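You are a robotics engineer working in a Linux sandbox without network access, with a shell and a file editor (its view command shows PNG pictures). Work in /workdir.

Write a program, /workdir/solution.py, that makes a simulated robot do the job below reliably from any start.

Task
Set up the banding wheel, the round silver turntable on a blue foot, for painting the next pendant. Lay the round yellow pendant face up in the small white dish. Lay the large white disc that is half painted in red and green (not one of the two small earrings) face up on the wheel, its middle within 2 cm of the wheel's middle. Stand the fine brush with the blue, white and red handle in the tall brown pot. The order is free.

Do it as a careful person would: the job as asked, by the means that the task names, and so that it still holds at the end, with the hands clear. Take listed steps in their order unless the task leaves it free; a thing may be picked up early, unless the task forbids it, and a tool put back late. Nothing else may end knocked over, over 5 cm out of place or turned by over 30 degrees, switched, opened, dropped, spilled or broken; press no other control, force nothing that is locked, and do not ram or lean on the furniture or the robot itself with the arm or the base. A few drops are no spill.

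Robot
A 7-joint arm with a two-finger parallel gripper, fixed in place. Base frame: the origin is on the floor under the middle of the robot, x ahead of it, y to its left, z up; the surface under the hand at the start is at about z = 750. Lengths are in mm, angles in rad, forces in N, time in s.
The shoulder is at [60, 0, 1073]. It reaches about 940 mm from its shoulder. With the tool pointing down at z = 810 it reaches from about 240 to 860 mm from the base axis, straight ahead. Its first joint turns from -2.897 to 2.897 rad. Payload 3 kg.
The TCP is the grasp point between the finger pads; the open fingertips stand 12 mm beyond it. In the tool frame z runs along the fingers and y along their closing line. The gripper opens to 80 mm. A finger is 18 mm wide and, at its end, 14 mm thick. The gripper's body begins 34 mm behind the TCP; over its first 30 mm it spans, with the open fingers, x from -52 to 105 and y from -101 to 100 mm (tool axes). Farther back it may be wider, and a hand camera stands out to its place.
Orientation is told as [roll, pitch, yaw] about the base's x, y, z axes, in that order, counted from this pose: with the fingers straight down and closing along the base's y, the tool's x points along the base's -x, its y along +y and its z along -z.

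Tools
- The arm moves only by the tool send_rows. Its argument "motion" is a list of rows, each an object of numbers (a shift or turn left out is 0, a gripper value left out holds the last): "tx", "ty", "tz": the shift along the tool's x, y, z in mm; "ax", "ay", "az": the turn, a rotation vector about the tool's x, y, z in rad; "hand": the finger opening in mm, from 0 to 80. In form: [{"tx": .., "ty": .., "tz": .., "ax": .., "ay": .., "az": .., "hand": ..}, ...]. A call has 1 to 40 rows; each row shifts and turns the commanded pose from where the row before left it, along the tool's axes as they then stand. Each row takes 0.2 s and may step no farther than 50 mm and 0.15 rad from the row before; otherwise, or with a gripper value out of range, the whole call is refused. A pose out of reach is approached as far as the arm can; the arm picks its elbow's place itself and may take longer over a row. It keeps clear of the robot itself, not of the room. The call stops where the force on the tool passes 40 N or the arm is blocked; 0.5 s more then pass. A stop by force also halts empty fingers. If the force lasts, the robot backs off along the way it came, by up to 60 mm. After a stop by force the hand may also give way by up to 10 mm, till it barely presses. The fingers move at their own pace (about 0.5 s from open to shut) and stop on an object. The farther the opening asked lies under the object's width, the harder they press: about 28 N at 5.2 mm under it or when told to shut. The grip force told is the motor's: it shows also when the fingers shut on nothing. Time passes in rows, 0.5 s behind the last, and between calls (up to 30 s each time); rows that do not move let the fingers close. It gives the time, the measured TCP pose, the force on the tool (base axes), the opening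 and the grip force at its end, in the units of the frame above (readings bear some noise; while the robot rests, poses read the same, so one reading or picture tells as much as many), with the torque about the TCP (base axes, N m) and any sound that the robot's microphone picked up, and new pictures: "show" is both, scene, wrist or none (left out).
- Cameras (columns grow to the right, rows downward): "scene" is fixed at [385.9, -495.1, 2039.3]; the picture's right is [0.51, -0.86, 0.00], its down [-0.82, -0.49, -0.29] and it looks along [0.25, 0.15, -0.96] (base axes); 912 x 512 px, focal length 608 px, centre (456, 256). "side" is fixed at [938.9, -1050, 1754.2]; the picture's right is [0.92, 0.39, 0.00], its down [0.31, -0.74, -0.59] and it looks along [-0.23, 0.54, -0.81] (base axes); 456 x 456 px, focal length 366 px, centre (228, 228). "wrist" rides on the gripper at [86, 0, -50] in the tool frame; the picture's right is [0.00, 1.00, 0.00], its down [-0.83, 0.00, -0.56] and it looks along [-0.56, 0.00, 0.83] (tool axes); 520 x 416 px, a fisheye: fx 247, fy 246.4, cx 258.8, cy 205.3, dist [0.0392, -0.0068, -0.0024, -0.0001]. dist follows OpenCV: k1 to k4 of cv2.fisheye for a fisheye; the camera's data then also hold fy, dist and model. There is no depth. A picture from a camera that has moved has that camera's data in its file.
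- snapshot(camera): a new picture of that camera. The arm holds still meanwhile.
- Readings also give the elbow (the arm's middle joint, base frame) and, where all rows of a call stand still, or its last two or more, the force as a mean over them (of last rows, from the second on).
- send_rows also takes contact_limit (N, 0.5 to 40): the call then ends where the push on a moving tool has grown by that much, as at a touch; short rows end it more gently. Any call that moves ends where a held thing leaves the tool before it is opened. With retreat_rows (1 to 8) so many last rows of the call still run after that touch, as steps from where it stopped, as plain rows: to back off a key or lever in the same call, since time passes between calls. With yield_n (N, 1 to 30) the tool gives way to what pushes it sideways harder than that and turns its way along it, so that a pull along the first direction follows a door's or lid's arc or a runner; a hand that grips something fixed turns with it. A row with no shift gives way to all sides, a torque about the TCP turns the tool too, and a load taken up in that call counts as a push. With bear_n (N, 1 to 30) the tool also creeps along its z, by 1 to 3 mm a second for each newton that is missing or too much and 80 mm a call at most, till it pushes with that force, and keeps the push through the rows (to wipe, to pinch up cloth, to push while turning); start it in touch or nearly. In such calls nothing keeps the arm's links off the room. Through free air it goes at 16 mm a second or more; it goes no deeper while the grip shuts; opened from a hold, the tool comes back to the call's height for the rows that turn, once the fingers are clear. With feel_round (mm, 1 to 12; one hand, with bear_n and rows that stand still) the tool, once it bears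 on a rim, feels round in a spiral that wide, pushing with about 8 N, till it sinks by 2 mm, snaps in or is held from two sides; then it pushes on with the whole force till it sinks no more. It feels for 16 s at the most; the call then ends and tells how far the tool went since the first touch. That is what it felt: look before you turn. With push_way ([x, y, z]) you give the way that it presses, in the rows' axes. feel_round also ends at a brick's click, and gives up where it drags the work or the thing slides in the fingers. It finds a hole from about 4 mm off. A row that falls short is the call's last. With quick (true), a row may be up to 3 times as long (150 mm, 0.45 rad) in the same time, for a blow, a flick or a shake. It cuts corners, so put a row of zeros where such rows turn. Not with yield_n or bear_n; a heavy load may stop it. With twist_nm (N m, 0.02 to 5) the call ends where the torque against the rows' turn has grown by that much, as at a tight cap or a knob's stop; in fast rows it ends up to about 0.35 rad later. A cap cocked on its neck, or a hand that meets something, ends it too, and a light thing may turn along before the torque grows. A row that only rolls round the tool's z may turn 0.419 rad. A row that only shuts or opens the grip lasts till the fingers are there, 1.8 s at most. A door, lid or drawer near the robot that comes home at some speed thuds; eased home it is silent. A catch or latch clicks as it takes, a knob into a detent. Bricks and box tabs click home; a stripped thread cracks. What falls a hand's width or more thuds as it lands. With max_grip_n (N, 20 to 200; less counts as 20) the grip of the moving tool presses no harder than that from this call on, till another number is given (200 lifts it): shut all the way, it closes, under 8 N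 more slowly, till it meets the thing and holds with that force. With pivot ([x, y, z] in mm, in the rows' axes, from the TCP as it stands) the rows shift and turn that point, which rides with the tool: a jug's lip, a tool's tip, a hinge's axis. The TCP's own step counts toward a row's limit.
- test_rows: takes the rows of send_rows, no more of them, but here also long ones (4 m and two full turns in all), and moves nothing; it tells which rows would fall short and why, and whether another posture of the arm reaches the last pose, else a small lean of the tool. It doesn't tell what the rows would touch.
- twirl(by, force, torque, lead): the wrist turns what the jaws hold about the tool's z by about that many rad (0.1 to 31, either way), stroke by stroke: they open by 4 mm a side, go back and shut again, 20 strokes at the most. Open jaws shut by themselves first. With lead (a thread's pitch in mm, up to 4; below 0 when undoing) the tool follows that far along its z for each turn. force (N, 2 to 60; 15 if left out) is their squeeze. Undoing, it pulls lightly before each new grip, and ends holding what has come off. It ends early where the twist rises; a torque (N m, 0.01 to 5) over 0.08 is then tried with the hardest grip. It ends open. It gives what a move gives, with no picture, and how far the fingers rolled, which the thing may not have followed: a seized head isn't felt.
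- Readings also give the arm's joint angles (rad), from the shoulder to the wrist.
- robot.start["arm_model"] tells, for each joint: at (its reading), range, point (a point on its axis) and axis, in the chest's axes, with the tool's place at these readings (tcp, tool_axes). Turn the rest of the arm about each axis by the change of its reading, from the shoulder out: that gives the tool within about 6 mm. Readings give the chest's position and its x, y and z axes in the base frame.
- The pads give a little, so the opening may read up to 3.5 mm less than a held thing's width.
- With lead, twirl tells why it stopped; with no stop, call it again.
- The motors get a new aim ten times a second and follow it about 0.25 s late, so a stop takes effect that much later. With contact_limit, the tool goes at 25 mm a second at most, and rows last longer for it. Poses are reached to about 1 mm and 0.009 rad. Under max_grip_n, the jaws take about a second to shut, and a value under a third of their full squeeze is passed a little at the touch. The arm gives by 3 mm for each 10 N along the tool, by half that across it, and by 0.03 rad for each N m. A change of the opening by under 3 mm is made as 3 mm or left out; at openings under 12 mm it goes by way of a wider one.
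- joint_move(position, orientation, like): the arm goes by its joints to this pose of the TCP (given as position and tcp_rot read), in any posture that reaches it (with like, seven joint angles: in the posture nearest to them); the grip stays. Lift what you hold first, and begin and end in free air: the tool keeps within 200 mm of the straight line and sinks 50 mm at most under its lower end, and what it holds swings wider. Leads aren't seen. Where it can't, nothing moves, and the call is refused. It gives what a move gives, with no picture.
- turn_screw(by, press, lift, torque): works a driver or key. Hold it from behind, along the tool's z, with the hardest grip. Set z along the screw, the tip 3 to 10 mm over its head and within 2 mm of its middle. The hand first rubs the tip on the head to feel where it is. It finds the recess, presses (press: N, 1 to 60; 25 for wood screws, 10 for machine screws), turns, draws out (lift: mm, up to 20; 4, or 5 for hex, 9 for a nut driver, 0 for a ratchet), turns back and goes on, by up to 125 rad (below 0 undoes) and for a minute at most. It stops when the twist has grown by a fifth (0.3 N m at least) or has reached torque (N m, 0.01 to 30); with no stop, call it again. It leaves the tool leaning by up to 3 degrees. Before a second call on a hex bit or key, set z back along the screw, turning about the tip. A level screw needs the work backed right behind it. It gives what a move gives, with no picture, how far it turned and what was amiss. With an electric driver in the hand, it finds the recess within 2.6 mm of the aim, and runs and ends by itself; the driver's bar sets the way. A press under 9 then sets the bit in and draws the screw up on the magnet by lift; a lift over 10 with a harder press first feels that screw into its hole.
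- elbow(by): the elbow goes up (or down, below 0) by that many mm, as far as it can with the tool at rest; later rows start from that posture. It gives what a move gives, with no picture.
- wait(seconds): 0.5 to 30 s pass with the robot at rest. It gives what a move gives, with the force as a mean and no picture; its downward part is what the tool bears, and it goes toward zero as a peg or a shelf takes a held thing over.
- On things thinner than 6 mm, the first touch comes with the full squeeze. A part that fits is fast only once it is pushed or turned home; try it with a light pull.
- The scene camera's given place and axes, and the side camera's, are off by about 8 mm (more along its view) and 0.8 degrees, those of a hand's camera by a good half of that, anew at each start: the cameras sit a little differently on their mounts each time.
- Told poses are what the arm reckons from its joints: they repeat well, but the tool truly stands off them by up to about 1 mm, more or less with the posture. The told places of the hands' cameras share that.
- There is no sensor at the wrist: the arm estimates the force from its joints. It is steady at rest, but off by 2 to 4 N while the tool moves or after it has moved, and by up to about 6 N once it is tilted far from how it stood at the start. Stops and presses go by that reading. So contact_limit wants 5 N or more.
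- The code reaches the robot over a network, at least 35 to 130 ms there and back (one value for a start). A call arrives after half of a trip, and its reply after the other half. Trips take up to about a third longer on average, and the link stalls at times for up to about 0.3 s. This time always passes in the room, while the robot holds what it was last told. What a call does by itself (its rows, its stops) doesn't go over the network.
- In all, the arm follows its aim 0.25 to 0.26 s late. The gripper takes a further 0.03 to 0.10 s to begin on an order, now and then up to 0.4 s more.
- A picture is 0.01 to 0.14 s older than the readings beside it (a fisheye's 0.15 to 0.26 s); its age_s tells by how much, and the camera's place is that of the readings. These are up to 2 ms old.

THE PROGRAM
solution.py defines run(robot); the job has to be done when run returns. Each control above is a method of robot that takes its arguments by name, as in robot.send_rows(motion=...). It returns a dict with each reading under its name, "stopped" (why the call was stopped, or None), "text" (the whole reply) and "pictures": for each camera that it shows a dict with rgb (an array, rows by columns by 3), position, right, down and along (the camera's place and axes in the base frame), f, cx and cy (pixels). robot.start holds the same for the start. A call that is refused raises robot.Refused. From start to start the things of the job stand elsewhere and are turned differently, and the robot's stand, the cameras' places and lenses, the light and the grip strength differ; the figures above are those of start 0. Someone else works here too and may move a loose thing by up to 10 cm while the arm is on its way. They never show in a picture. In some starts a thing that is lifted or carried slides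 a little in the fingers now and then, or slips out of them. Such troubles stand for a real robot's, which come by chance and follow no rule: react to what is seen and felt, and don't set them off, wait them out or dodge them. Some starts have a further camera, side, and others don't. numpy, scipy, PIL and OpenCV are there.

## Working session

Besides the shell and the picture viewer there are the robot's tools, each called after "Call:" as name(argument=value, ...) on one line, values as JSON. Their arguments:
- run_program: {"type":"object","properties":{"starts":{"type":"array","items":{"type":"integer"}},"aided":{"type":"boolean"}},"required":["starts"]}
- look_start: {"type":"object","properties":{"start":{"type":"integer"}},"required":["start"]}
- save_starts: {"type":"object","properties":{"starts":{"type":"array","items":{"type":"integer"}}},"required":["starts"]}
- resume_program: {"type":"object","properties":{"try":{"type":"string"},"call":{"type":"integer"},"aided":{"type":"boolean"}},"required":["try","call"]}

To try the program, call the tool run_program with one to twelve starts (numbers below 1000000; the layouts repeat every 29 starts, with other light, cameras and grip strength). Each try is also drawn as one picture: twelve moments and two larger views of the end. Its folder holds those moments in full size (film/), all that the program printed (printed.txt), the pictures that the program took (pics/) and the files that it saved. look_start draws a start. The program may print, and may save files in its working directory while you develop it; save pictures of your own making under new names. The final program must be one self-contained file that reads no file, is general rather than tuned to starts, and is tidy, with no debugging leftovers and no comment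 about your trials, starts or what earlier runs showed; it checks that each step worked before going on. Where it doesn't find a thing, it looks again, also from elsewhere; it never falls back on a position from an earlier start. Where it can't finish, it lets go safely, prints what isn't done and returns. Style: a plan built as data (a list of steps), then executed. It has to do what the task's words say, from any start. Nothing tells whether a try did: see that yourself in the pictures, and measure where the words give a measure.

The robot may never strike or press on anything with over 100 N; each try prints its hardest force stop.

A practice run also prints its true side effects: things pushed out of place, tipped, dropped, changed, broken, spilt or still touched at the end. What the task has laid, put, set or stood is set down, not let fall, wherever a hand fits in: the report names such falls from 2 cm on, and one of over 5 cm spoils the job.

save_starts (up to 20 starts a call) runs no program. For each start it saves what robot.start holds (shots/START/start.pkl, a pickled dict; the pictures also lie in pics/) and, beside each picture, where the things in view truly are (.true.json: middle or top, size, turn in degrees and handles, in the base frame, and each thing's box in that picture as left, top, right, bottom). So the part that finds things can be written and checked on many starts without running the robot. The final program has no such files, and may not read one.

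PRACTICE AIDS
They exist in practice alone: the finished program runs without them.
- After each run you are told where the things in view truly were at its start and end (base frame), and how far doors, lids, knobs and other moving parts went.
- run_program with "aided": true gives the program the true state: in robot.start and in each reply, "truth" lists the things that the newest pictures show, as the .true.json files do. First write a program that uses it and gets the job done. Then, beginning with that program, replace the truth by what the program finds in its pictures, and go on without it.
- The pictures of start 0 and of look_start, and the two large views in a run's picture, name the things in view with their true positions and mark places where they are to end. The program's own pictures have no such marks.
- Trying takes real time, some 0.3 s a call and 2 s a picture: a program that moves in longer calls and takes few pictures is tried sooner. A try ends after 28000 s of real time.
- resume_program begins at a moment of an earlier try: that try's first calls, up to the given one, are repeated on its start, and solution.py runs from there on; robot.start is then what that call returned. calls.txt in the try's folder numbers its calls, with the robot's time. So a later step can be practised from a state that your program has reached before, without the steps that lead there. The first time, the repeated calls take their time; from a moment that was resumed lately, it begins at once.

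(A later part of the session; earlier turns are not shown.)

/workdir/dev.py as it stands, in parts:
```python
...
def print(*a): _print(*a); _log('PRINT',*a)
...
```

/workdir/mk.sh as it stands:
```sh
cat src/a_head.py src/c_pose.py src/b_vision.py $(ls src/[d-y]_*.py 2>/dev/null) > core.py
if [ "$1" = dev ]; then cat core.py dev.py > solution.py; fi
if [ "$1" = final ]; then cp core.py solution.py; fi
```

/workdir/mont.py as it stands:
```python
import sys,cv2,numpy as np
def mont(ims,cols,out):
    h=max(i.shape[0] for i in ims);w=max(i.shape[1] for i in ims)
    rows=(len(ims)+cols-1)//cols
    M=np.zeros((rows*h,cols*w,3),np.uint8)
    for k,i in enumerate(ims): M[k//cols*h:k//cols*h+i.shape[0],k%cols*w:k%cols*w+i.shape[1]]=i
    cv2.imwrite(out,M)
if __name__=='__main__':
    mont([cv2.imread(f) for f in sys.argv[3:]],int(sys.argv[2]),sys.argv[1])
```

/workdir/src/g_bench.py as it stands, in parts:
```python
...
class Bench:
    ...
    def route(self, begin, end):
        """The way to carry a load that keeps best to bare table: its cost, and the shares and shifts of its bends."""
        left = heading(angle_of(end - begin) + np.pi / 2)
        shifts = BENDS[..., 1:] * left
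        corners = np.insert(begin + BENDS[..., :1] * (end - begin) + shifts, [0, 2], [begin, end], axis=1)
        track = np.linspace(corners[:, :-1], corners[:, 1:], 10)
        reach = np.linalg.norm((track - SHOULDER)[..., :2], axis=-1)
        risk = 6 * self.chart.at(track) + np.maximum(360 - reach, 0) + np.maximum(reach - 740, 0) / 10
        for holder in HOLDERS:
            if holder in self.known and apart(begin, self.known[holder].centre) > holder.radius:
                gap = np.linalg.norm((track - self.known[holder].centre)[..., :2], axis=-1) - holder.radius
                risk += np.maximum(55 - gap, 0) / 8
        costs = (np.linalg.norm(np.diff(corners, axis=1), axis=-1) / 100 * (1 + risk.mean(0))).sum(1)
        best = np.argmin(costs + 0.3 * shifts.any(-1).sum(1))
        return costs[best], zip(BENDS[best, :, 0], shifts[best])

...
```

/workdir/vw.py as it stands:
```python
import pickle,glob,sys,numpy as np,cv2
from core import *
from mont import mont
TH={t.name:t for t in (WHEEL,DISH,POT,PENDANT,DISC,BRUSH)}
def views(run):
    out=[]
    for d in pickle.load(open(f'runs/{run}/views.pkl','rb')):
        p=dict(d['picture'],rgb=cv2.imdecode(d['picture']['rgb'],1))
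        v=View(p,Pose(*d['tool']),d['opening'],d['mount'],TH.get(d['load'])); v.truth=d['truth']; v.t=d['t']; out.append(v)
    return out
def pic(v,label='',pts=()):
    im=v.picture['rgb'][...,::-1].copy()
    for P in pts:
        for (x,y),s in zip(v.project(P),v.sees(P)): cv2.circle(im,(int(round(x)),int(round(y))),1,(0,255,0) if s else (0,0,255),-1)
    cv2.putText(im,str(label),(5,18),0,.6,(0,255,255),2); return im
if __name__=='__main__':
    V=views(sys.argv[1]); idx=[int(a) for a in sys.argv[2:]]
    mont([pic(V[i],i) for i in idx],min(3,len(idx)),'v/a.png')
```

View /workdir/v/a.png

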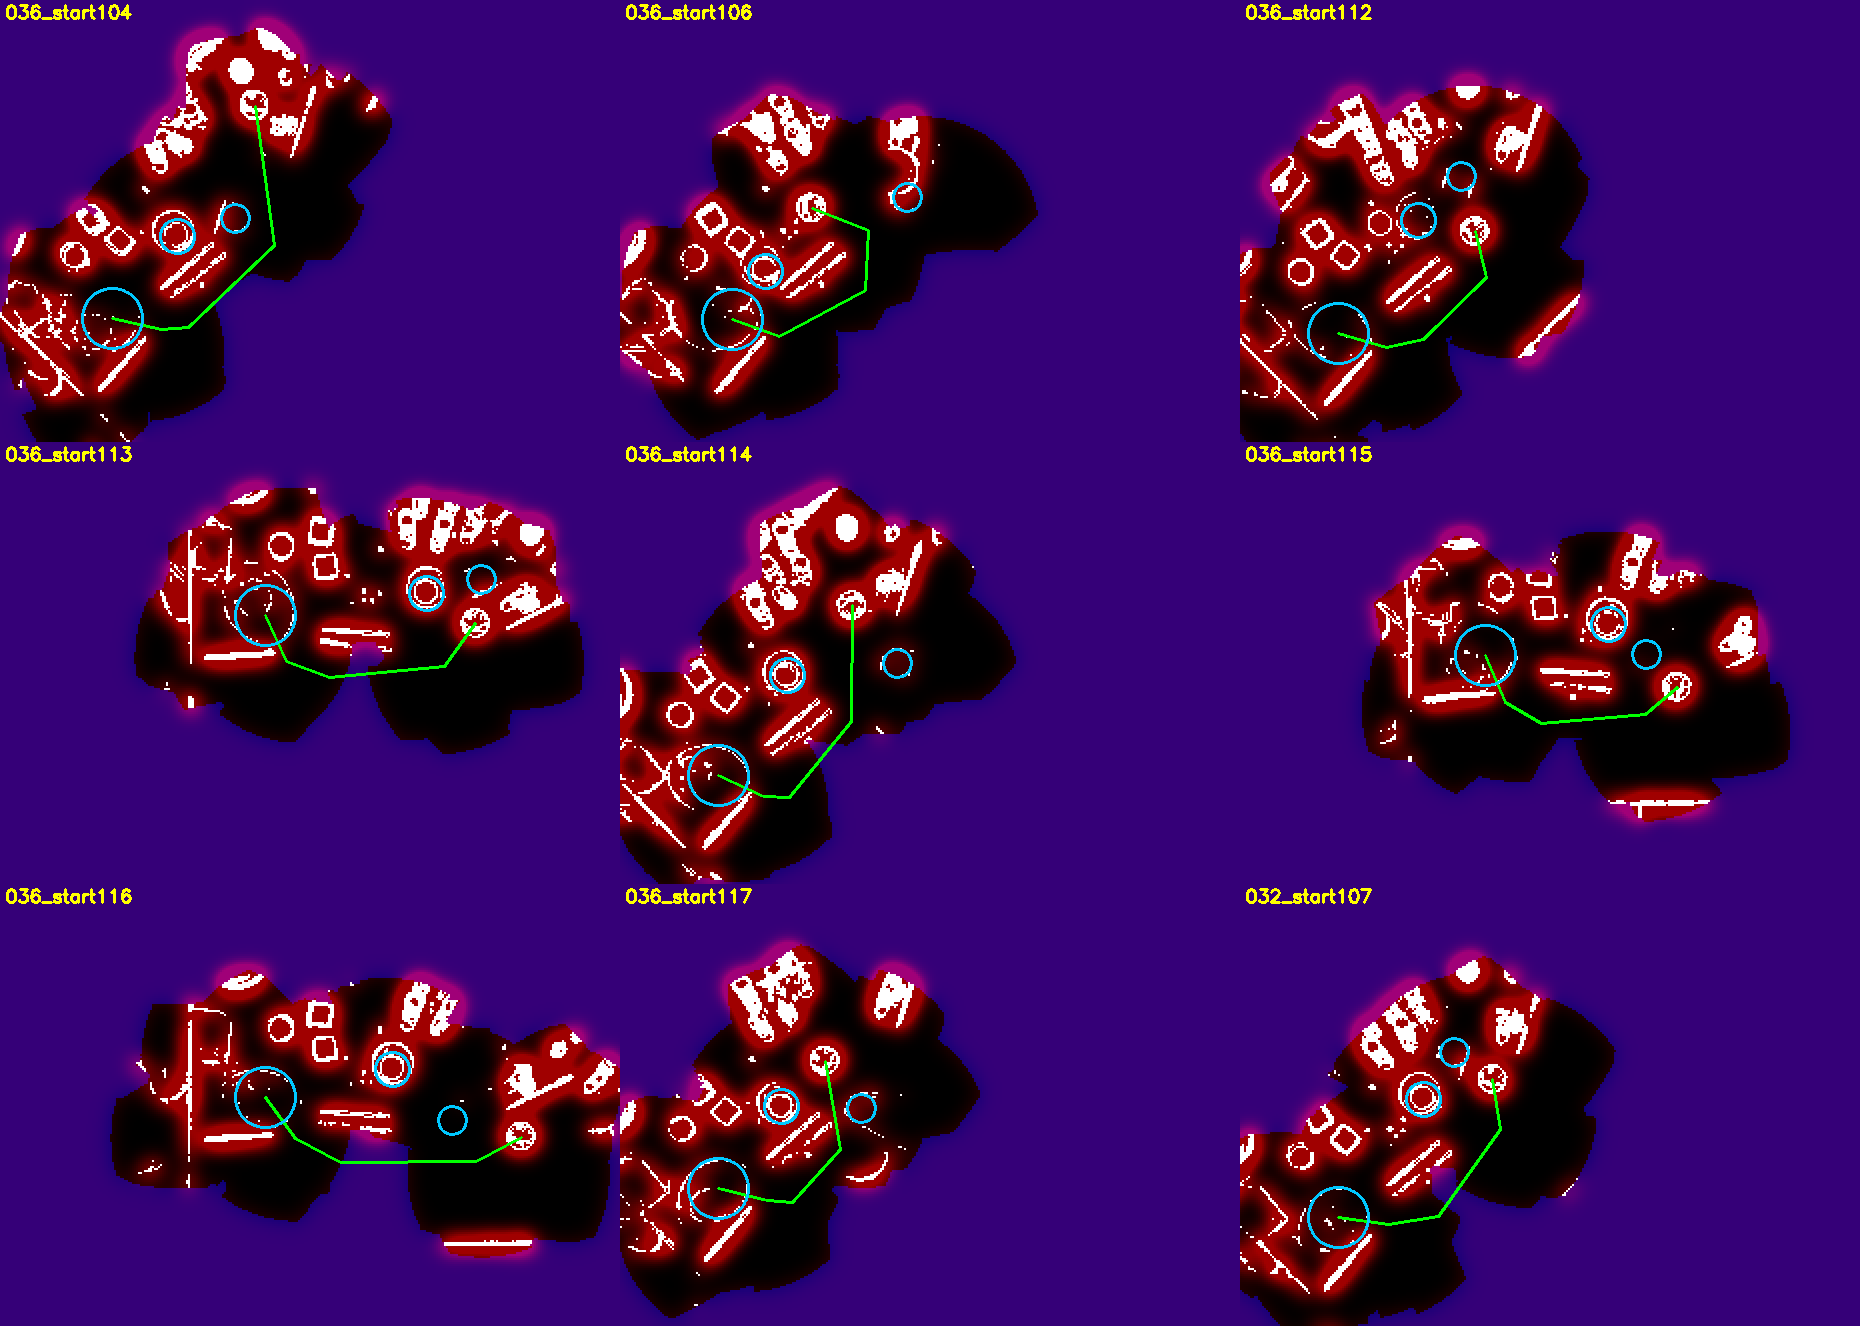

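```bash
cd /workdir && sed -i 's/np.maximum(reach - 740, 0) \/ 10/np.maximum(reach - 700, 0) \/ 10/' src/g_bench.py && sh mk.sh dev
```

```text
(no output)
```

Call:
run_program(starts=[106,118,119,120,121,122,123,124,125,126], aided=true)

```text
start 106: the program ran to its end; ended at 336 s after 148 calls; force stops 0; side effects: none; picture: runs/038_start106/film.png
truly, at the start (base frame, mm): yellow pendant middle [382.0, 561.0, 805.0], turned -89.0 degrees; mixing dish middle [490.0, 511.0, 763.0], turned -136.0 degrees; half-painted pendant middle [643.0, 394.0, 751.0], turned -30.0 degrees; banding wheel top top [367.0, 594.0, 804.0], turned -45.0 degrees; fine paint brush middle [853.0, 118.0, 753.0], turned 162.0 degrees; brush pot middle [671.0, 157.0, 797.0], turned 38.0 degrees; bangle stand middle [1317.0, 200.0, 865.0], turned -45.0 degrees
truly, at the end (base frame, mm): yellow pendant middle [489.0, 511.0, 755.0], turned 28.0 degrees; mixing dish middle [490.0, 511.0, 763.0], turned -136.0 degrees; half-painted pendant middle [369.0, 594.0, 805.0], turned 150.0 degrees; banding wheel top top [367.0, 594.0, 804.0], turned -43.0 degrees; fine paint brush middle [671.0, 179.0, 835.0], turned 98.0 degrees; brush pot middle [671.0, 157.0, 797.0], turned 38.0 degrees; bangle stand middle [1317.0, 200.0, 865.0], turned -45.0 degrees
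truly, parts that move: banding wheel turns from 0 (shut) to 360 (open) degrees: -0 at the start, -0 to 1.9 on the way, 1.9 at the end
Again (lay the half-painted disc on the wheel): the half-painted disc has moved
Again (lay the half-painted disc on the wheel): the half-painted disc left the fingers
Again (stand the fine brush in the pot): the fine brush has moved

start 118: the program ran to its end; ended at 203 s after 90 calls; force stops 0; side effects: none; picture: runs/038_start118/film.png
truly, at the start (base frame, mm): yellow pendant middle [296.0, 694.0, 805.0], turned 73.0 degrees; mixing dish middle [573.0, 481.0, 763.0], turned -29.0 degrees; half-painted pendant middle [646.0, 161.0, 751.0], turned 151.0 degrees; banding wheel top top [297.0, 665.0, 804.0], turned -45.0 degrees; fine paint brush middle [782.0, 188.0, 753.0], turned 162.0 degrees; brush pot middle [617.0, 318.0, 797.0], turned 6.0 degrees; bangle stand middle [1275.0, 248.0, 865.0], turned 143.0 degrees; flat paint brush middle [403.0, 453.0, 754.0], turned -53.0 degrees; resin brush middle [426.0, 476.0, 753.0], turned -49.0 degrees
truly, at the end (base frame, mm): yellow pendant middle [573.0, 481.0, 755.0], turned 46.0 degrees; mixing dish middle [573.0, 482.0, 763.0], turned -29.0 degrees; half-painted pendant middle [298.0, 666.0, 805.0], turned -69.0 degrees; banding wheel top top [297.0, 665.0, 804.0], turned -46.0 degrees; fine paint brush middle [611.0, 339.0, 835.0], turned 113.0 degrees; brush pot middle [617.0, 318.0, 797.0], turned 6.0 degrees; bangle stand middle [1275.0, 248.0, 865.0], turned 143.0 degrees; flat paint brush middle [403.0, 453.0, 754.0], turned -53.0 degrees; resin brush middle [426.0, 476.0, 753.0], turned -49.0 degrees
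truly, parts that move: banding wheel turns from 0 (shut) to 360 (open) degrees: 0 at the start, -1.3 to 0.3 on the way, -1.3 at the end

start 119: the program ran to its end; ended at 294 s after 131 calls; force stops 0; side effects: none; picture: runs/038_start119/film.png
truly, at the start (base frame, mm): yellow pendant middle [317.0, 588.0, 805.0], turned 42.0 degrees; mixing dish middle [660.0, 390.0, 763.0], turned 2.0 degrees; half-painted pendant middle [780.0, 50.0, 751.0], turned 123.0 degrees; banding wheel top top [332.0, 629.0, 804.0], turned -45.0 degrees; fine paint brush middle [818.0, 153.0, 753.0], turned 162.0 degrees; brush pot middle [639.0, 194.0, 797.0], turned -80.0 degrees; bangle stand middle [1282.0, 235.0, 865.0], turned -45.0 degrees; pencil middle [219.0, 601.0, 754.0], turned -41.0 degrees; banding wheel middle [332.0, 629.0, 798.0], turned to -0.0 degrees (shut 0.0, open 360.0); flat paint brush middle [438.0, 417.0, 754.0], turned -53.0 degrees
truly, at the end (base frame, mm): yellow pendant middle [661.0, 392.0, 755.0], turned -7.0 degrees; mixing dish middle [661.0, 392.0, 763.0], turned 2.0 degrees; half-painted pendant middle [332.0, 630.0, 805.0], turned -79.0 degrees; banding wheel top top [332.0, 630.0, 804.0], turned -47.0 degrees; fine paint brush middle [637.0, 216.0, 834.0], turned 99.0 degrees; brush pot middle [639.0, 194.0, 797.0], turned -80.0 degrees; bangle stand middle [1282.0, 235.0, 865.0], turned -45.0 degrees; pencil middle [219.0, 601.0, 754.0], turned -41.0 degrees; banding wheel middle [332.0, 630.0, 798.0], turned to -2.4 degrees (shut 0.0, open 360.0); flat paint brush middle [438.0, 417.0, 754.0], turned -53.0 degrees
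truly, parts that move: banding wheel turns from 0 (shut) to 360 (open) degrees: -0 at the start, -4.1 to 0.5 on the way, -2.4 at the end
Again (lay the yellow pendant in the dish): the yellow pendant has moved
Again (stand the fine brush in the pot): the fine brush has moved

start 120: the program ran to its end; ended at 309 s after 137 calls; force stops 0; side effects: none; picture: runs/038_start120/film.png
truly, at the start (base frame, mm): yellow pendant middle [346.0, 643.0, 805.0], turned -101.0 degrees; mixing dish middle [597.0, 482.0, 763.0], turned -175.0 degrees; half-painted pendant middle [764.0, 72.0, 751.0], turned -129.0 degrees; banding wheel top top [332.0, 629.0, 804.0], turned -45.0 degrees; fine paint brush middle [818.0, 153.0, 753.0], turned 162.0 degrees; brush pot middle [580.0, 296.0, 797.0], turned -64.0 degrees; bangle stand middle [1322.0, 239.0, 865.0], turned -44.0 degrees; banding wheel middle [332.0, 629.0, 798.0], turned to 0.0 degrees (shut 0.0, open 360.0); flat paint brush middle [438.0, 417.0, 754.0], turned -53.0 degrees; resin brush middle [462.0, 441.0, 753.0], turned -49.0 degrees; banding wheel base middle [332.0, 629.0, 768.0], turned -45.0 degrees; pencil middle [219.0, 601.0, 754.0], turned -41.0 degrees; square pendant blank middle [523.0, 608.0, 752.0], turned -39.0 degrees
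truly, at the end (base frame, mm): yellow pendant middle [597.0, 483.0, 755.0], turned 89.0 degrees; mixing dish middle [597.0, 483.0, 763.0], turned -176.0 degrees; half-painted pendant middle [333.0, 630.0, 805.0], turned 125.0 degrees; banding wheel top top [332.0, 629.0, 804.0], turned -45.0 degrees; fine paint brush middle [570.0, 316.0, 834.0], turned 115.0 degrees; brush pot middle [580.0, 296.0, 797.0], turned -64.0 degrees; bangle stand middle [1322.0, 239.0, 865.0], turned -44.0 degrees; banding wheel middle [332.0, 629.0, 798.0], turned to 0.4 degrees (shut 0.0, open 360.0); flat paint brush middle [438.0, 417.0, 754.0], turned -53.0 degrees; resin brush middle [462.0, 441.0, 753.0], turned -49.0 degrees; banding wheel base middle [332.0, 629.0, 768.0], turned -45.0 degrees; pencil middle [219.0, 601.0, 754.0], turned -41.0 degrees; square pendant blank middle [523.0, 608.0, 752.0], turned -39.0 degrees
truly, parts that move: banding wheel turns from 0 (shut) to 360 (open) degrees: 0 at the start, -3.2 to 0.5 on the way, 0.4 at the end
Again (lay the yellow pendant in the dish): the yellow pendant left the fingers
Again (lay the half-painted disc on the wheel): the half-painted disc left the fingers
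Again (lay the half-painted disc on the wheel): the half-painted disc left the fingers

start 121: the program ran to its end; ended at 240 s after 106 calls; force stops 0; side effects: none; picture: runs/038_start121/film.png
truly, at the start (base frame, mm): yellow pendant middle [288.0, 646.0, 805.0], turned 128.0 degrees; mixing dish middle [574.0, 507.0, 763.0], turned 3.0 degrees; half-painted pendant middle [503.0, 339.0, 751.0], turned -4.0 degrees; banding wheel top top [297.0, 665.0, 804.0], turned -45.0 degrees; fine paint brush middle [782.0, 188.0, 753.0], turned 162.0 degrees; brush pot middle [691.0, 307.0, 797.0], turned 105.0 degrees; bangle stand middle [1283.0, 282.0, 865.0], turned 122.0 degrees
truly, at the end (base frame, mm): yellow pendant middle [574.0, 507.0, 755.0], turned 128.0 degrees; mixing dish middle [574.0, 507.0, 763.0], turned 3.0 degrees; half-painted pendant middle [297.0, 667.0, 805.0], turned 115.0 degrees; banding wheel top top [297.0, 665.0, 804.0], turned -45.0 degrees; fine paint brush middle [685.0, 329.0, 835.0], turned 112.0 degrees; brush pot middle [691.0, 307.0, 797.0], turned 105.0 degrees; bangle stand middle [1283.0, 282.0, 865.0], turned 122.0 degrees
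truly, parts that move: banding wheel turns from 0 (shut) to 360 (open) degrees: -0 at the start, -0 to 0.2 on the way, -0 at the end

start 122: the program ran to its end; ended at 213 s after 103 calls; force stops 0; side effects: none; picture: runs/038_start122/film.png
truly, at the start (base frame, mm): yellow pendant middle [610.0, 281.0, 805.0], turned 48.0 degrees; mixing dish middle [698.0, -102.0, 763.0], turned -96.0 degrees; half-painted pendant middle [528.0, -262.0, 751.0], turned -144.0 degrees; banding wheel top top [630.0, 260.0, 804.0], turned -90.0 degrees; fine paint brush middle [636.0, -420.0, 753.0], turned 117.0 degrees; brush pot middle [566.0, -148.0, 797.0], turned -44.0 degrees; bangle stand middle [1023.0, -690.0, 865.0], turned -90.0 degrees
truly, at the end (base frame, mm): yellow pendant middle [698.0, -102.0, 755.0], turned -32.0 degrees; mixing dish middle [698.0, -102.0, 763.0], turned -96.0 degrees; half-painted pendant middle [631.0, 261.0, 805.0], turned -45.0 degrees; banding wheel top top [630.0, 260.0, 804.0], turned -96.0 degrees; fine paint brush middle [577.0, -129.0, 835.0], turned 68.0 degrees; brush pot middle [566.0, -148.0, 797.0], turned -44.0 degrees; bangle stand middle [1023.0, -690.0, 865.0], turned -90.0 degrees
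truly, parts that move: banding wheel turns from 0 (shut) to 360 (open) degrees: -0 at the start, -6.2 to 0.9 on the way, -6.2 at the end
Again (lay the yellow pendant in the dish): the yellow pendant has moved

start 123: the program ran to its end; ended at 249 s after 109 calls; force stops 0; side effects: none; picture: runs/038_start123/film.png
truly, at the start (base frame, mm): yellow pendant middle [300.0, 699.0, 805.0], turned 56.0 degrees; mixing dish middle [628.0, 417.0, 763.0], turned -84.0 degrees; half-painted pendant middle [551.0, 275.0, 751.0], turned -116.0 degrees; banding wheel top top [297.0, 665.0, 804.0], turned -45.0 degrees; fine paint brush middle [782.0, 188.0, 753.0], turned 162.0 degrees; brush pot middle [732.0, 326.0, 797.0], turned -67.0 degrees; bangle stand middle [1246.0, 271.0, 865.0], turned -45.0 degrees; flat paint brush middle [403.0, 453.0, 754.0], turned -53.0 degrees; resin brush middle [426.0, 476.0, 753.0], turned -49.0 degrees
truly, at the end (base frame, mm): yellow pendant middle [629.0, 417.0, 755.0], turned 64.0 degrees; mixing dish middle [629.0, 417.0, 763.0], turned -84.0 degrees; half-painted pendant middle [296.0, 665.0, 805.0], turned 12.0 degrees; banding wheel top top [297.0, 665.0, 804.0], turned -45.0 degrees; fine paint brush middle [728.0, 348.0, 835.0], turned 105.0 degrees; brush pot middle [732.0, 326.0, 797.0], turned -67.0 degrees; bangle stand middle [1246.0, 271.0, 865.0], turned -45.0 degrees; flat paint brush middle [403.0, 453.0, 754.0], turned -53.0 degrees; resin brush middle [426.0, 476.0, 753.0], turned -49.0 degrees
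truly, parts that move: banding wheel turns from 0 (shut) to 360 (open) degrees: 0 at the start, -0.5 to 0.4 on the way, 0.4 at the end

start 124: the program ran to its end; ended at 196 s after 88 calls; force stops 0; side effects: none; picture: runs/038_start124/film.png
truly, at the start (base frame, mm): yellow pendant middle [608.0, 197.0, 805.0], turned -75.0 degrees; mixing dish middle [668.0, 0.0, 763.0], turned -170.0 degrees; half-painted pendant middle [527.0, -446.0, 751.0], turned -135.0 degrees; banding wheel top top [630.0, 210.0, 804.0], turned -90.0 degrees; fine paint brush middle [636.0, -470.0, 753.0], turned 117.0 degrees; brush pot middle [693.0, -125.0, 797.0], turned 105.0 degrees; bangle stand middle [1048.0, -777.0, 865.0], turned -75.0 degrees; flat paint brush middle [555.0, -15.0, 754.0], turned -98.0 degrees; resin brush middle [588.0, -15.0, 753.0], turned -94.0 degrees
truly, at the end (base frame, mm): yellow pendant middle [668.0, 0.0, 755.0], turned -137.0 degrees; mixing dish middle [668.0, 0.0, 763.0], turned -170.0 degrees; half-painted pendant middle [630.0, 210.0, 805.0], turned 15.0 degrees; banding wheel top top [630.0, 210.0, 804.0], turned -90.0 degrees; fine paint brush middle [697.0, -103.0, 835.0], turned 74.0 degrees; brush pot middle [693.0, -125.0, 797.0], turned 105.0 degrees; bangle stand middle [1048.0, -777.0, 865.0], turned -75.0 degrees; flat paint brush middle [555.0, -15.0, 754.0], turned -98.0 degrees; resin brush middle [588.0, -15.0, 753.0], turned -94.0 degrees
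truly, parts that move: banding wheel turns from 0 (shut) to 360 (open) degrees: -0 at the start, -0.2 to 0.4 on the way, -0.1 at the end

start 125: the program ran to its end; ended at 254 s after 119 calls; force stops 1, the hardest at 40 N; side effects: none; picture: runs/038_start125/film.png
truly, at the start (base frame, mm): yellow pendant middle [617.0, 122.0, 805.0], turned 79.0 degrees; mixing dish middle [524.0, -228.0, 763.0], turned 59.0 degrees; half-painted pendant middle [564.0, -367.0, 751.0], turned -27.0 degrees; banding wheel top top [630.0, 160.0, 804.0], turned -90.0 degrees; fine paint brush middle [636.0, -520.0, 753.0], turned 117.0 degrees; brush pot middle [693.0, -266.0, 797.0], turned -47.0 degrees; bangle stand middle [1085.0, -847.0, 865.0], turned 91.0 degrees
truly, at the end (base frame, mm): yellow pendant middle [524.0, -228.0, 755.0], turned -107.0 degrees; mixing dish middle [524.0, -228.0, 763.0], turned 59.0 degrees; half-painted pendant middle [630.0, 161.0, 805.0], turned -96.0 degrees; banding wheel top top [630.0, 160.0, 804.0], turned -85.0 degrees; fine paint brush middle [706.0, -248.0, 834.0], turned 58.0 degrees; brush pot middle [693.0, -266.0, 797.0], turned -47.0 degrees; bangle stand middle [1085.0, -847.0, 865.0], turned 91.0 degrees
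truly, parts that move: banding wheel turns from 0 (shut) to 360 (open) degrees: -0 at the start, -0 to 5.7 on the way, 4.9 at the end
Again (lay the yellow pendant in the dish): the yellow pendant left the fingers
Again (stand the fine brush in the pot): the fine brush has moved

start 126: the program ran to its end; ended at 249 s after 113 calls; force stops 0; side effects: none; picture: runs/038_start126/film.png
truly, at the start (base frame, mm): yellow pendant middle [311.0, 668.0, 805.0], turned -126.0 degrees; mixing dish middle [583.0, 468.0, 763.0], turned 71.0 degrees; half-painted pendant middle [735.0, 80.0, 751.0], turned -153.0 degrees; banding wheel top top [332.0, 629.0, 804.0], turned -45.0 degrees; fine paint brush middle [818.0, 153.0, 753.0], turned 162.0 degrees; brush pot middle [607.0, 262.0, 797.0], turned -159.0 degrees; bangle stand middle [1341.0, 222.0, 865.0], turned -51.0 degrees
truly, at the end (base frame, mm): yellow pendant middle [583.0, 468.0, 755.0], turned -26.0 degrees; mixing dish middle [582.0, 468.0, 763.0], turned 71.0 degrees; half-painted pendant middle [334.0, 630.0, 805.0], turned -63.0 degrees; banding wheel top top [332.0, 629.0, 804.0], turned -45.0 degrees; fine paint brush middle [600.0, 283.0, 835.0], turned 112.0 degrees; brush pot middle [607.0, 262.0, 797.0], turned -159.0 degrees; bangle stand middle [1341.0, 222.0, 865.0], turned -51.0 degrees
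truly, parts that move: banding wheel turns from 0 (shut) to 360 (open) degrees: 0 at the start, -1.5 to 0.1 on the way, 0.1 at the end
Again (lay the yellow pendant in the dish): the yellow pendant has moved
Again (lay the half-painted disc on the wheel): the half-painted disc left the fingers
```

```bash
cd /workdir && grep -n -B8 -A12 "40 N\|passed\|blocked\|force on the tool" runs/038_start125/log.txt | cut -c1-190 | head -50; cat > an.py <<'E'
import sys,glob,re
for f in sorted(glob.glob(f'runs/{sys.argv[1]}*/log.txt')):
    L=open(f).read().split('\n'); out=[]
    for l in L:
        m=re.match(r'CHOOSE (.*) cost (\S+) rank (\d+)',l)
        if m and (int(m[3])>0 or float(m[2])>(30 if 'wheel' in m[1] else 14)): out.append(l[7:110])
        if re.match(r' (rim_is_there|pot_is_there|brush_stands_in) 0\.0',l) or 'BACK' in l: out.append(l.strip()[:80])
        m=re.match(r' droop (\S+)',l)
        if m and float(m[1])>0.45: out.append(l.strip())
        if 'None' in l and 'spot' in l: out.append(l.strip())
    print(f[5:-8],out)
E
python3 an.py 038
```

```text
40-LOOK 9
41- spot yellow pendant (array([470.1, -31.1, 753. ]), 0.96, '', '')
42-CHOOSE the yellow pendant cost 0.0 rank 0 [470. -32. 762.] [34.  0.] stretch 340 
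43-  t 64.4 9  [470.2 -32.2 877. ] [34.  0.] w 80.0 0.0 F [-0.7, 0.2, -0.3]   q3 -0.323
44-  t 65.3 1  [470.2 -32.2 877. ] [34.  0.] w 74.0 0.0 F [-0.6, 0.4, -0.3]   q3 -0.325
45-  t 69.1 16 guard [470.7 -32.2 797. ] [35.  0.] w 74.0 0.0 F [0.7, -1.3, -0.5]   q3 -0.271
46-LOOK 10
47- spot yellow pendant (array([470.4, -30.8, 753. ]), 0.97, '', '')
48:  t 73.0 13 guard [470.  -31.7 762.5] [35.  0.] w 74.0 0.1 F [-0.1, -1.3, -0.8] stopped in row 13: the force on the tool passed its limit at  q3 -0.155
49-  t 74.5 3  [470.  -31.7 762.5] [34.  0.] w 54.8 33.6 F [-0.3, -1.0, -0.7]   q3 -0.155
50-CHOOSE the white dish cost 5.8 rank 0 [ 523. -227.  788.] [129.   0.] stretch 434 
51-  t 80.0 23  [ 501.9 -133.9  876.9] [119.   0.] w 54.8 33.6 F [0.5, -0.1, -0.6]   q3 -0.417
52- spot white dish (array([ 523. , -227.9,  776. ]), 0.67, '', '')
53-LOOK 11
54- spot white dish (array([ 523. , -227.9,  776. ]), 0.67, '', '')
55-  t 83.8 12  [ 523.9 -227.1  802.2] [129.  -0.] w 54.8 33.9 F [1.0, 0.5, -0.7]   q3 -0.33
56- spot white dish (array([ 522.9, -229.2,  776. ]), 0.5, '', '')
57-LOOK 12
58- rim_is_there 1.0
59-  t 86.8 13 guard [ 522.8 -228.6  788.2] [129.  -0.] w 54.8 33.8 F [0.1, -0.4, 2.2] stopped in row 8: touch a  q3 -0.305
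60-LOOK 13
038_start106 ['the brush cost 17.9 rank 0 [802. 136. 762.] [151.   0.] stretch 674 (16.2, 55, 0.0, True)', 'spot fine brush None', 'the brush cost 23.7 rank 0 [866. 114. 764.] [-27. -11.] stretch 701 (15.559999999999999, -9, -0.2, Fals']
038_start118 []
038_start119 ['the brush cost 16.2 rank 0 [766. 169. 762.] [148.   0.] stretch 646 (16.2, 55, 0.0, True)', 'spot fine brush None', 'the brush cost 18.2 rank 0 [830. 147. 764.] [150.  11.] stretch 673 (15.559999999999999, -9, 0.2, True)']
038_start120 []
038_start121 ['the brush cost 14.9 rank 0 [798. 184. 762.] [-32.   0.] stretch 681 (14.68, -17, 0.0, False)']
038_start122 ['spot fine brush None']
038_start123 ['the brush cost 14.9 rank 0 [798. 183. 762.] [-32.   0.] stretch 680 (14.68, -17, 0.0, False)']
038_start124 []
038_start125 []
038_start126 []
```

```bash
cd /workdir && awk '/CHOOSE the brush/{f=1} f' runs/038_start119/log.txt | grep -v "^LOOK" | cut -c1-170 | head -60; grep -n "None" runs/038_start119/log.txt -B1; grep -n "None" runs/038_start122/log.txt -B2 -A3 | cut -c1-150
```

```text
CHOOSE the brush cost 16.2 rank 0 [766. 169. 762.] [148.   0.] stretch 646 (16.2, 55, 0.0, True)
CHOOSE a free place cost 0.8 rank 0 [764. 122. 762.] [180.   0.] stretch 635 
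  t 156.2 12  [765.2 169.2 876.5] [148.  -0.] w 78.5 0.2 F [-0.6, -1.8, 1.0]   q3 0.096
  t 157.4 1  [765.2 169.3 876.5] [148.  -0.] w 16.9 0.0 F [-0.6, -1.8, 1.0]   q3 0.096
  t 161.1 16 guard [765.2 169.1 797.9] [148.  -0.] w 16.9 0.1 F [-0.7, -0.3, 1.8]   q3 0.072
 spot fine brush None
PRINT Again (stand the fine brush in the pot): the fine brush has moved
  t 164.6 10  [764.8 169.8 876.4] [148.  -0.] w 16.9 0.1 F [-1.2, -0.6, -1.8]   q3 0.091
  t 165.8 1  [764.8 169.8 876.4] [148.  -0.] w 79.8 0.0 F [-1.2, -0.5, -1.9]   q3 0.091
  t 171.0 23  [797.3 127.3 895.6] [ 0. -0.] w 79.8 0.1 F [-1.2, -1.3, -0.1]   q3 -0.391
 spot fine brush (array([817.9, 151.6, 752.5]), 0.44, '', '')
 spot fine brush (array([818. , 151.7, 752.5]), 0.44, '', '')
  t 175.3 13  [794.9 147.3 895.5] [-75.   0.] w 79.8 0.1 F [-1.0, -0.3, 1.1]   q3 -0.586
 spot fine brush (array([817.7, 151.2, 752.5]), 0.35, '', '')
  t 181.7 24  [795.2 147.2 895.8] [80.  0.] w 79.8 0.1 F [-1.0, -0.1, 0.4]   q3 -0.119
 spot fine brush (array([817.7, 152. , 752.5]), 0.36, '', '')
CHOOSE the brush cost 18.2 rank 0 [830. 147. 764.] [150.  11.] stretch 673 (15.559999999999999, -9, 0.2, True)
CHOOSE a free place cost 1.3 rank 0 [828. 119. 764.] [208.  11.] stretch 666 
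  t 186.8 12  [830.1 147.1 877.9] [151.  11.] w 79.8 0.0 F [-2.5, -1.1, 0.4]   q3 0.023
  t 188.0 1  [830.1 147.2 877.9] [151.  11.] w 17.2 0.1 F [-2.6, -1.0, 0.4]   q3 0.023
  t 191.7 16 guard [829.5 147.4 799.8] [150.  12.] w 17.2 0.1 F [-0.5, 0.0, 0.8]   q3 0.021
 spot fine brush (array([814.8, 152.7, 752.5]), 0.32, '', '')
  t 195.8 13 guard [829.7 147.1 764.4] [150.  11.] w 17.2 0.1 F [-1.1, -0.9, 3.0] stopped in row 13: touch   q3 0.0
  t 197.2 3  [829.7 147.1 764.4] [150.  11.] w 4.0 36.5 F [-0.7, -0.4, 1.4]   q3 0.0
  t 201.8 20  [828.1 119.8 878. ] [208.  11.] w 4.0 37.1 F [0.5, -1.0, 1.1]   q3 0.314
  t 208.4 29 guard [828.5 119.3 764.2] [209.  12.] w 4.0 37.3 F [-0.4, -0.7, 1.8] stopped in row 29: touch   q3 0.332
  t 209.3 1  [828.5 119.2 764.2] [209.  12.] w 17.0 0.1 F [-0.3, -0.9, 1.3]   q3 0.332
  t 212.1 11  [828.2 119.4 878.7] [209.  12.] w 17.0 0.0 F [-0.9, 0.1, -1.8]   q3 0.391
  t 213.2 1  [828.2 119.4 878.8] [209.  12.] w 80.0 0.0 F [-0.9, 0.1, -1.8]   q3 0.391
  t 219.8 30  [794.1 147.6 895.2] [0. 0.] w 80.0 0.1 F [-0.1, -1.3, 0.0]   q3 -0.298
 spot fine brush (array([818.1, 110.7, 752.5]), 0.38, '', '')
 spot fine brush (array([817.9, 110.6, 752.5]), 0.38, '', '')
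  t 224.2 13  [796.8 108.5 894.8] [-75.   0.] w 80.0 0.1 F [-1.0, -1.1, -0.3]   q3 -0.503
 spot fine brush (array([818. , 110.3, 752.5]), 0.44, '', '')
  t 230.5 24  [797.2 108.2 895. ] [80.  0.] w 80.0 0.1 F [-1.6, 0.0, -0.1]   q3 -0.07
 spot fine brush (array([818.3, 110.8, 752.5]), 0.25, '', '')
CHOOSE the brush cost 0.3 rank 0 [780.  82. 764.] [ 31. -11.] stretch 614 (0.0, 52, -0.2, False)
  t 234.3 10  [779.7  81.1 879. ] [ 31. -11.] w 80.0 0.1 F [-0.7, -0.6, 0.5]   q3 -0.147
  t 235.5 1  [779.4  81.3 878.9] [ 31. -11.] w 16.5 0.0 F [-0.3, -1.0, 0.9]   q3 -0.147
  t 239.2 16 guard [779.3  81.6 798.9] [ 31. -11.] w 16.5 0.1 F [-1.4, -0.8, 1.1]   q3 -0.129
 spot fine brush (array([821.5, 113.7, 752.5]), 0.25, '', '')
  t 243.5 13 guard [779.5  81.4 764.3] [ 31. -11.] w 16.5 0.0 F [-0.3, -1.0, 2.7] stopped in row 13: touch   q3 -0.11
  t 245.0 3  [779.5  81.5 764.4] [ 31. -11.] w 3.2 37.1 F [-0.6, -0.9, 1.2]   q3 -0.11
CHOOSE the pot cost 1.9 rank 0 [637. 201. 903.] [-95.  70.] stretch 546 
  t 253.7 40  [ 637.2   85.1 1023.6] [-76.  63.] w 3.2 36.9 F [0.2, -0.9, 1.0]   q3 -0.297
  t 255.6 7  [ 623.8   85.9 1024.2] [-85.  70.] w 3.2 36.8 F [1.5, 0.2, 0.4]   q3 -0.295
 spot brown pot (array([637.1, 196.1, 845. ]), 0.43, '', '')
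 droop 0.2
 spot brown pot (array([637.1, 196.1, 845. ]), 0.43, '', '')
CHOOSE the pot cost 1.9 rank 0 [636. 201. 903.] [-95.  70.] stretch 545 
  t 258.9 8  [ 634.6  207.6 1024.7] [-96.  70.] w 3.2 37.1 F [-0.3, -1.8, 1.2]   q3 -0.232
 spot white dish (array([658.2, 391.3, 776. ]), 0.98, '', '')
 droop 0.2
 pot_is_there 1.0
  t 267.2 35 guard [636.9 202.1 899.7] [-95.  70.] w 3.2 36.4 F [0.5, 0.0, 2.2] stopped in row 34: touch   q3 -0.19
 spot white dish (array([659.7, 390.4, 776. ]), 0.99, '', '')
 pot_is_there 1.0
  t 269.0 1  [636.8 202.1 899.8] [-95.  70.] w 30.3 0.1 F [0.2, -0.4, 0.4]   q3 -0.192
  t 270.6 5  [655.4 129.  926.5] [-88.  70.] w 30.3 0.1 F [-0.3, 0.4, 0.0]   q3 -0.234
  t 271.7 1  [655.3 129.1 926.4] [-88.  70.] w 80.0 0.1 F [-0.3, 0.5, 0.0]   q3 -0.234
113-LOOK 24
114: spot fine brush None
100-  t 135.1 8  [ 531.8 -582.9  894.1] [-0.  0.] w 78.6 0.1 F [-0.1, -0.3, -1.3]   q3 -0.627
101-LOOK 22
102: spot fine brush None
103-  t 138.2 8  [ 614.2 -410.5  894.9] [-0. -0.] w 78.6 0.1 F [-0.6, -0.2, -0.1]   q3 -0.616
104-LOOK 23
105- spot fine brush (array([ 556.6, -614.3,  752.5]), 0.11, '', '')
```

```bash
cd /workdir && sed -n 98,122p runs/038_start122/log.txt | cut -c1-150; python3 vw.py 038_start122 22 23 24
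```

```text
LOOK 21
 spot fine brush (array([ 556.5, -613.5,  752.5]), 0.12, '', '')
  t 135.1 8  [ 531.8 -582.9  894.1] [-0.  0.] w 78.6 0.1 F [-0.1, -0.3, -1.3]   q3 -0.627
LOOK 22
 spot fine brush None
  t 138.2 8  [ 614.2 -410.5  894.9] [-0. -0.] w 78.6 0.1 F [-0.6, -0.2, -0.1]   q3 -0.616
LOOK 23
 spot fine brush (array([ 556.6, -614.3,  752.5]), 0.11, '', '')
  t 141.4 8  [ 531.9 -583.5  895. ] [0. 0.] w 78.6 0.1 F [-0.2, 0.8, -0.1]   q3 -0.634
LOOK 24
 spot fine brush (array([ 635.8, -418.8,  752.5]), 0.28, '', '')
 spot fine brush (array([ 635.8, -418.8,  752.5]), 0.28, '', '')
  t 145.3 11  [ 619.4 -406.2  895.5] [-74.   0.] w 78.6 0.2 F [-1.3, 0.3, -0.7]   q3 -0.82
LOOK 25
 spot fine brush (array([ 636. , -421.1,  752.5]), 0.23, '', '')
  t 151.6 24  [ 618.8 -406.8  895.2] [80. -0.] w 78.6 0.0 F [-1.2, -0.1, 0.3]   q3 -0.363
LOOK 26
 spot fine brush (array([ 635.3, -420.7,  752.5]), 0.27, '', '')
CHOOSE the brush cost 1.2 rank 0 [ 612. -373.  764.] [-30. -11.] stretch 557 (0.8333333333333334, 57, -0.2, False)
  t 156.8 17  [ 612.4 -372.7  878.4] [-30. -12.] w 78.6 0.0 F [-0.8, 0.5, -0.1]   q3 -0.749
  t 157.8 1  [ 612.4 -372.7  878.4] [-30. -12.] w 17.4 0.1 F [-0.9, 0.4, -0.1]   q3 -0.749
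  t 161.5 16 guard [ 612.1 -372.9  798. ] [-30. -12.] w 17.4 0.0 F [-1.9, -0.5, 1.9]   q3 -0.623
LOOK 27
 spot fine brush (array([ 639.1, -425.3,  752.5]), 0.17, '', '')
  t 165.7 13 guard [ 611.9 -372.6  763.3] [-30. -12.] w 17.4 0.0 F [-1.7, -0.2, 5.4]   q3 -0.581
```

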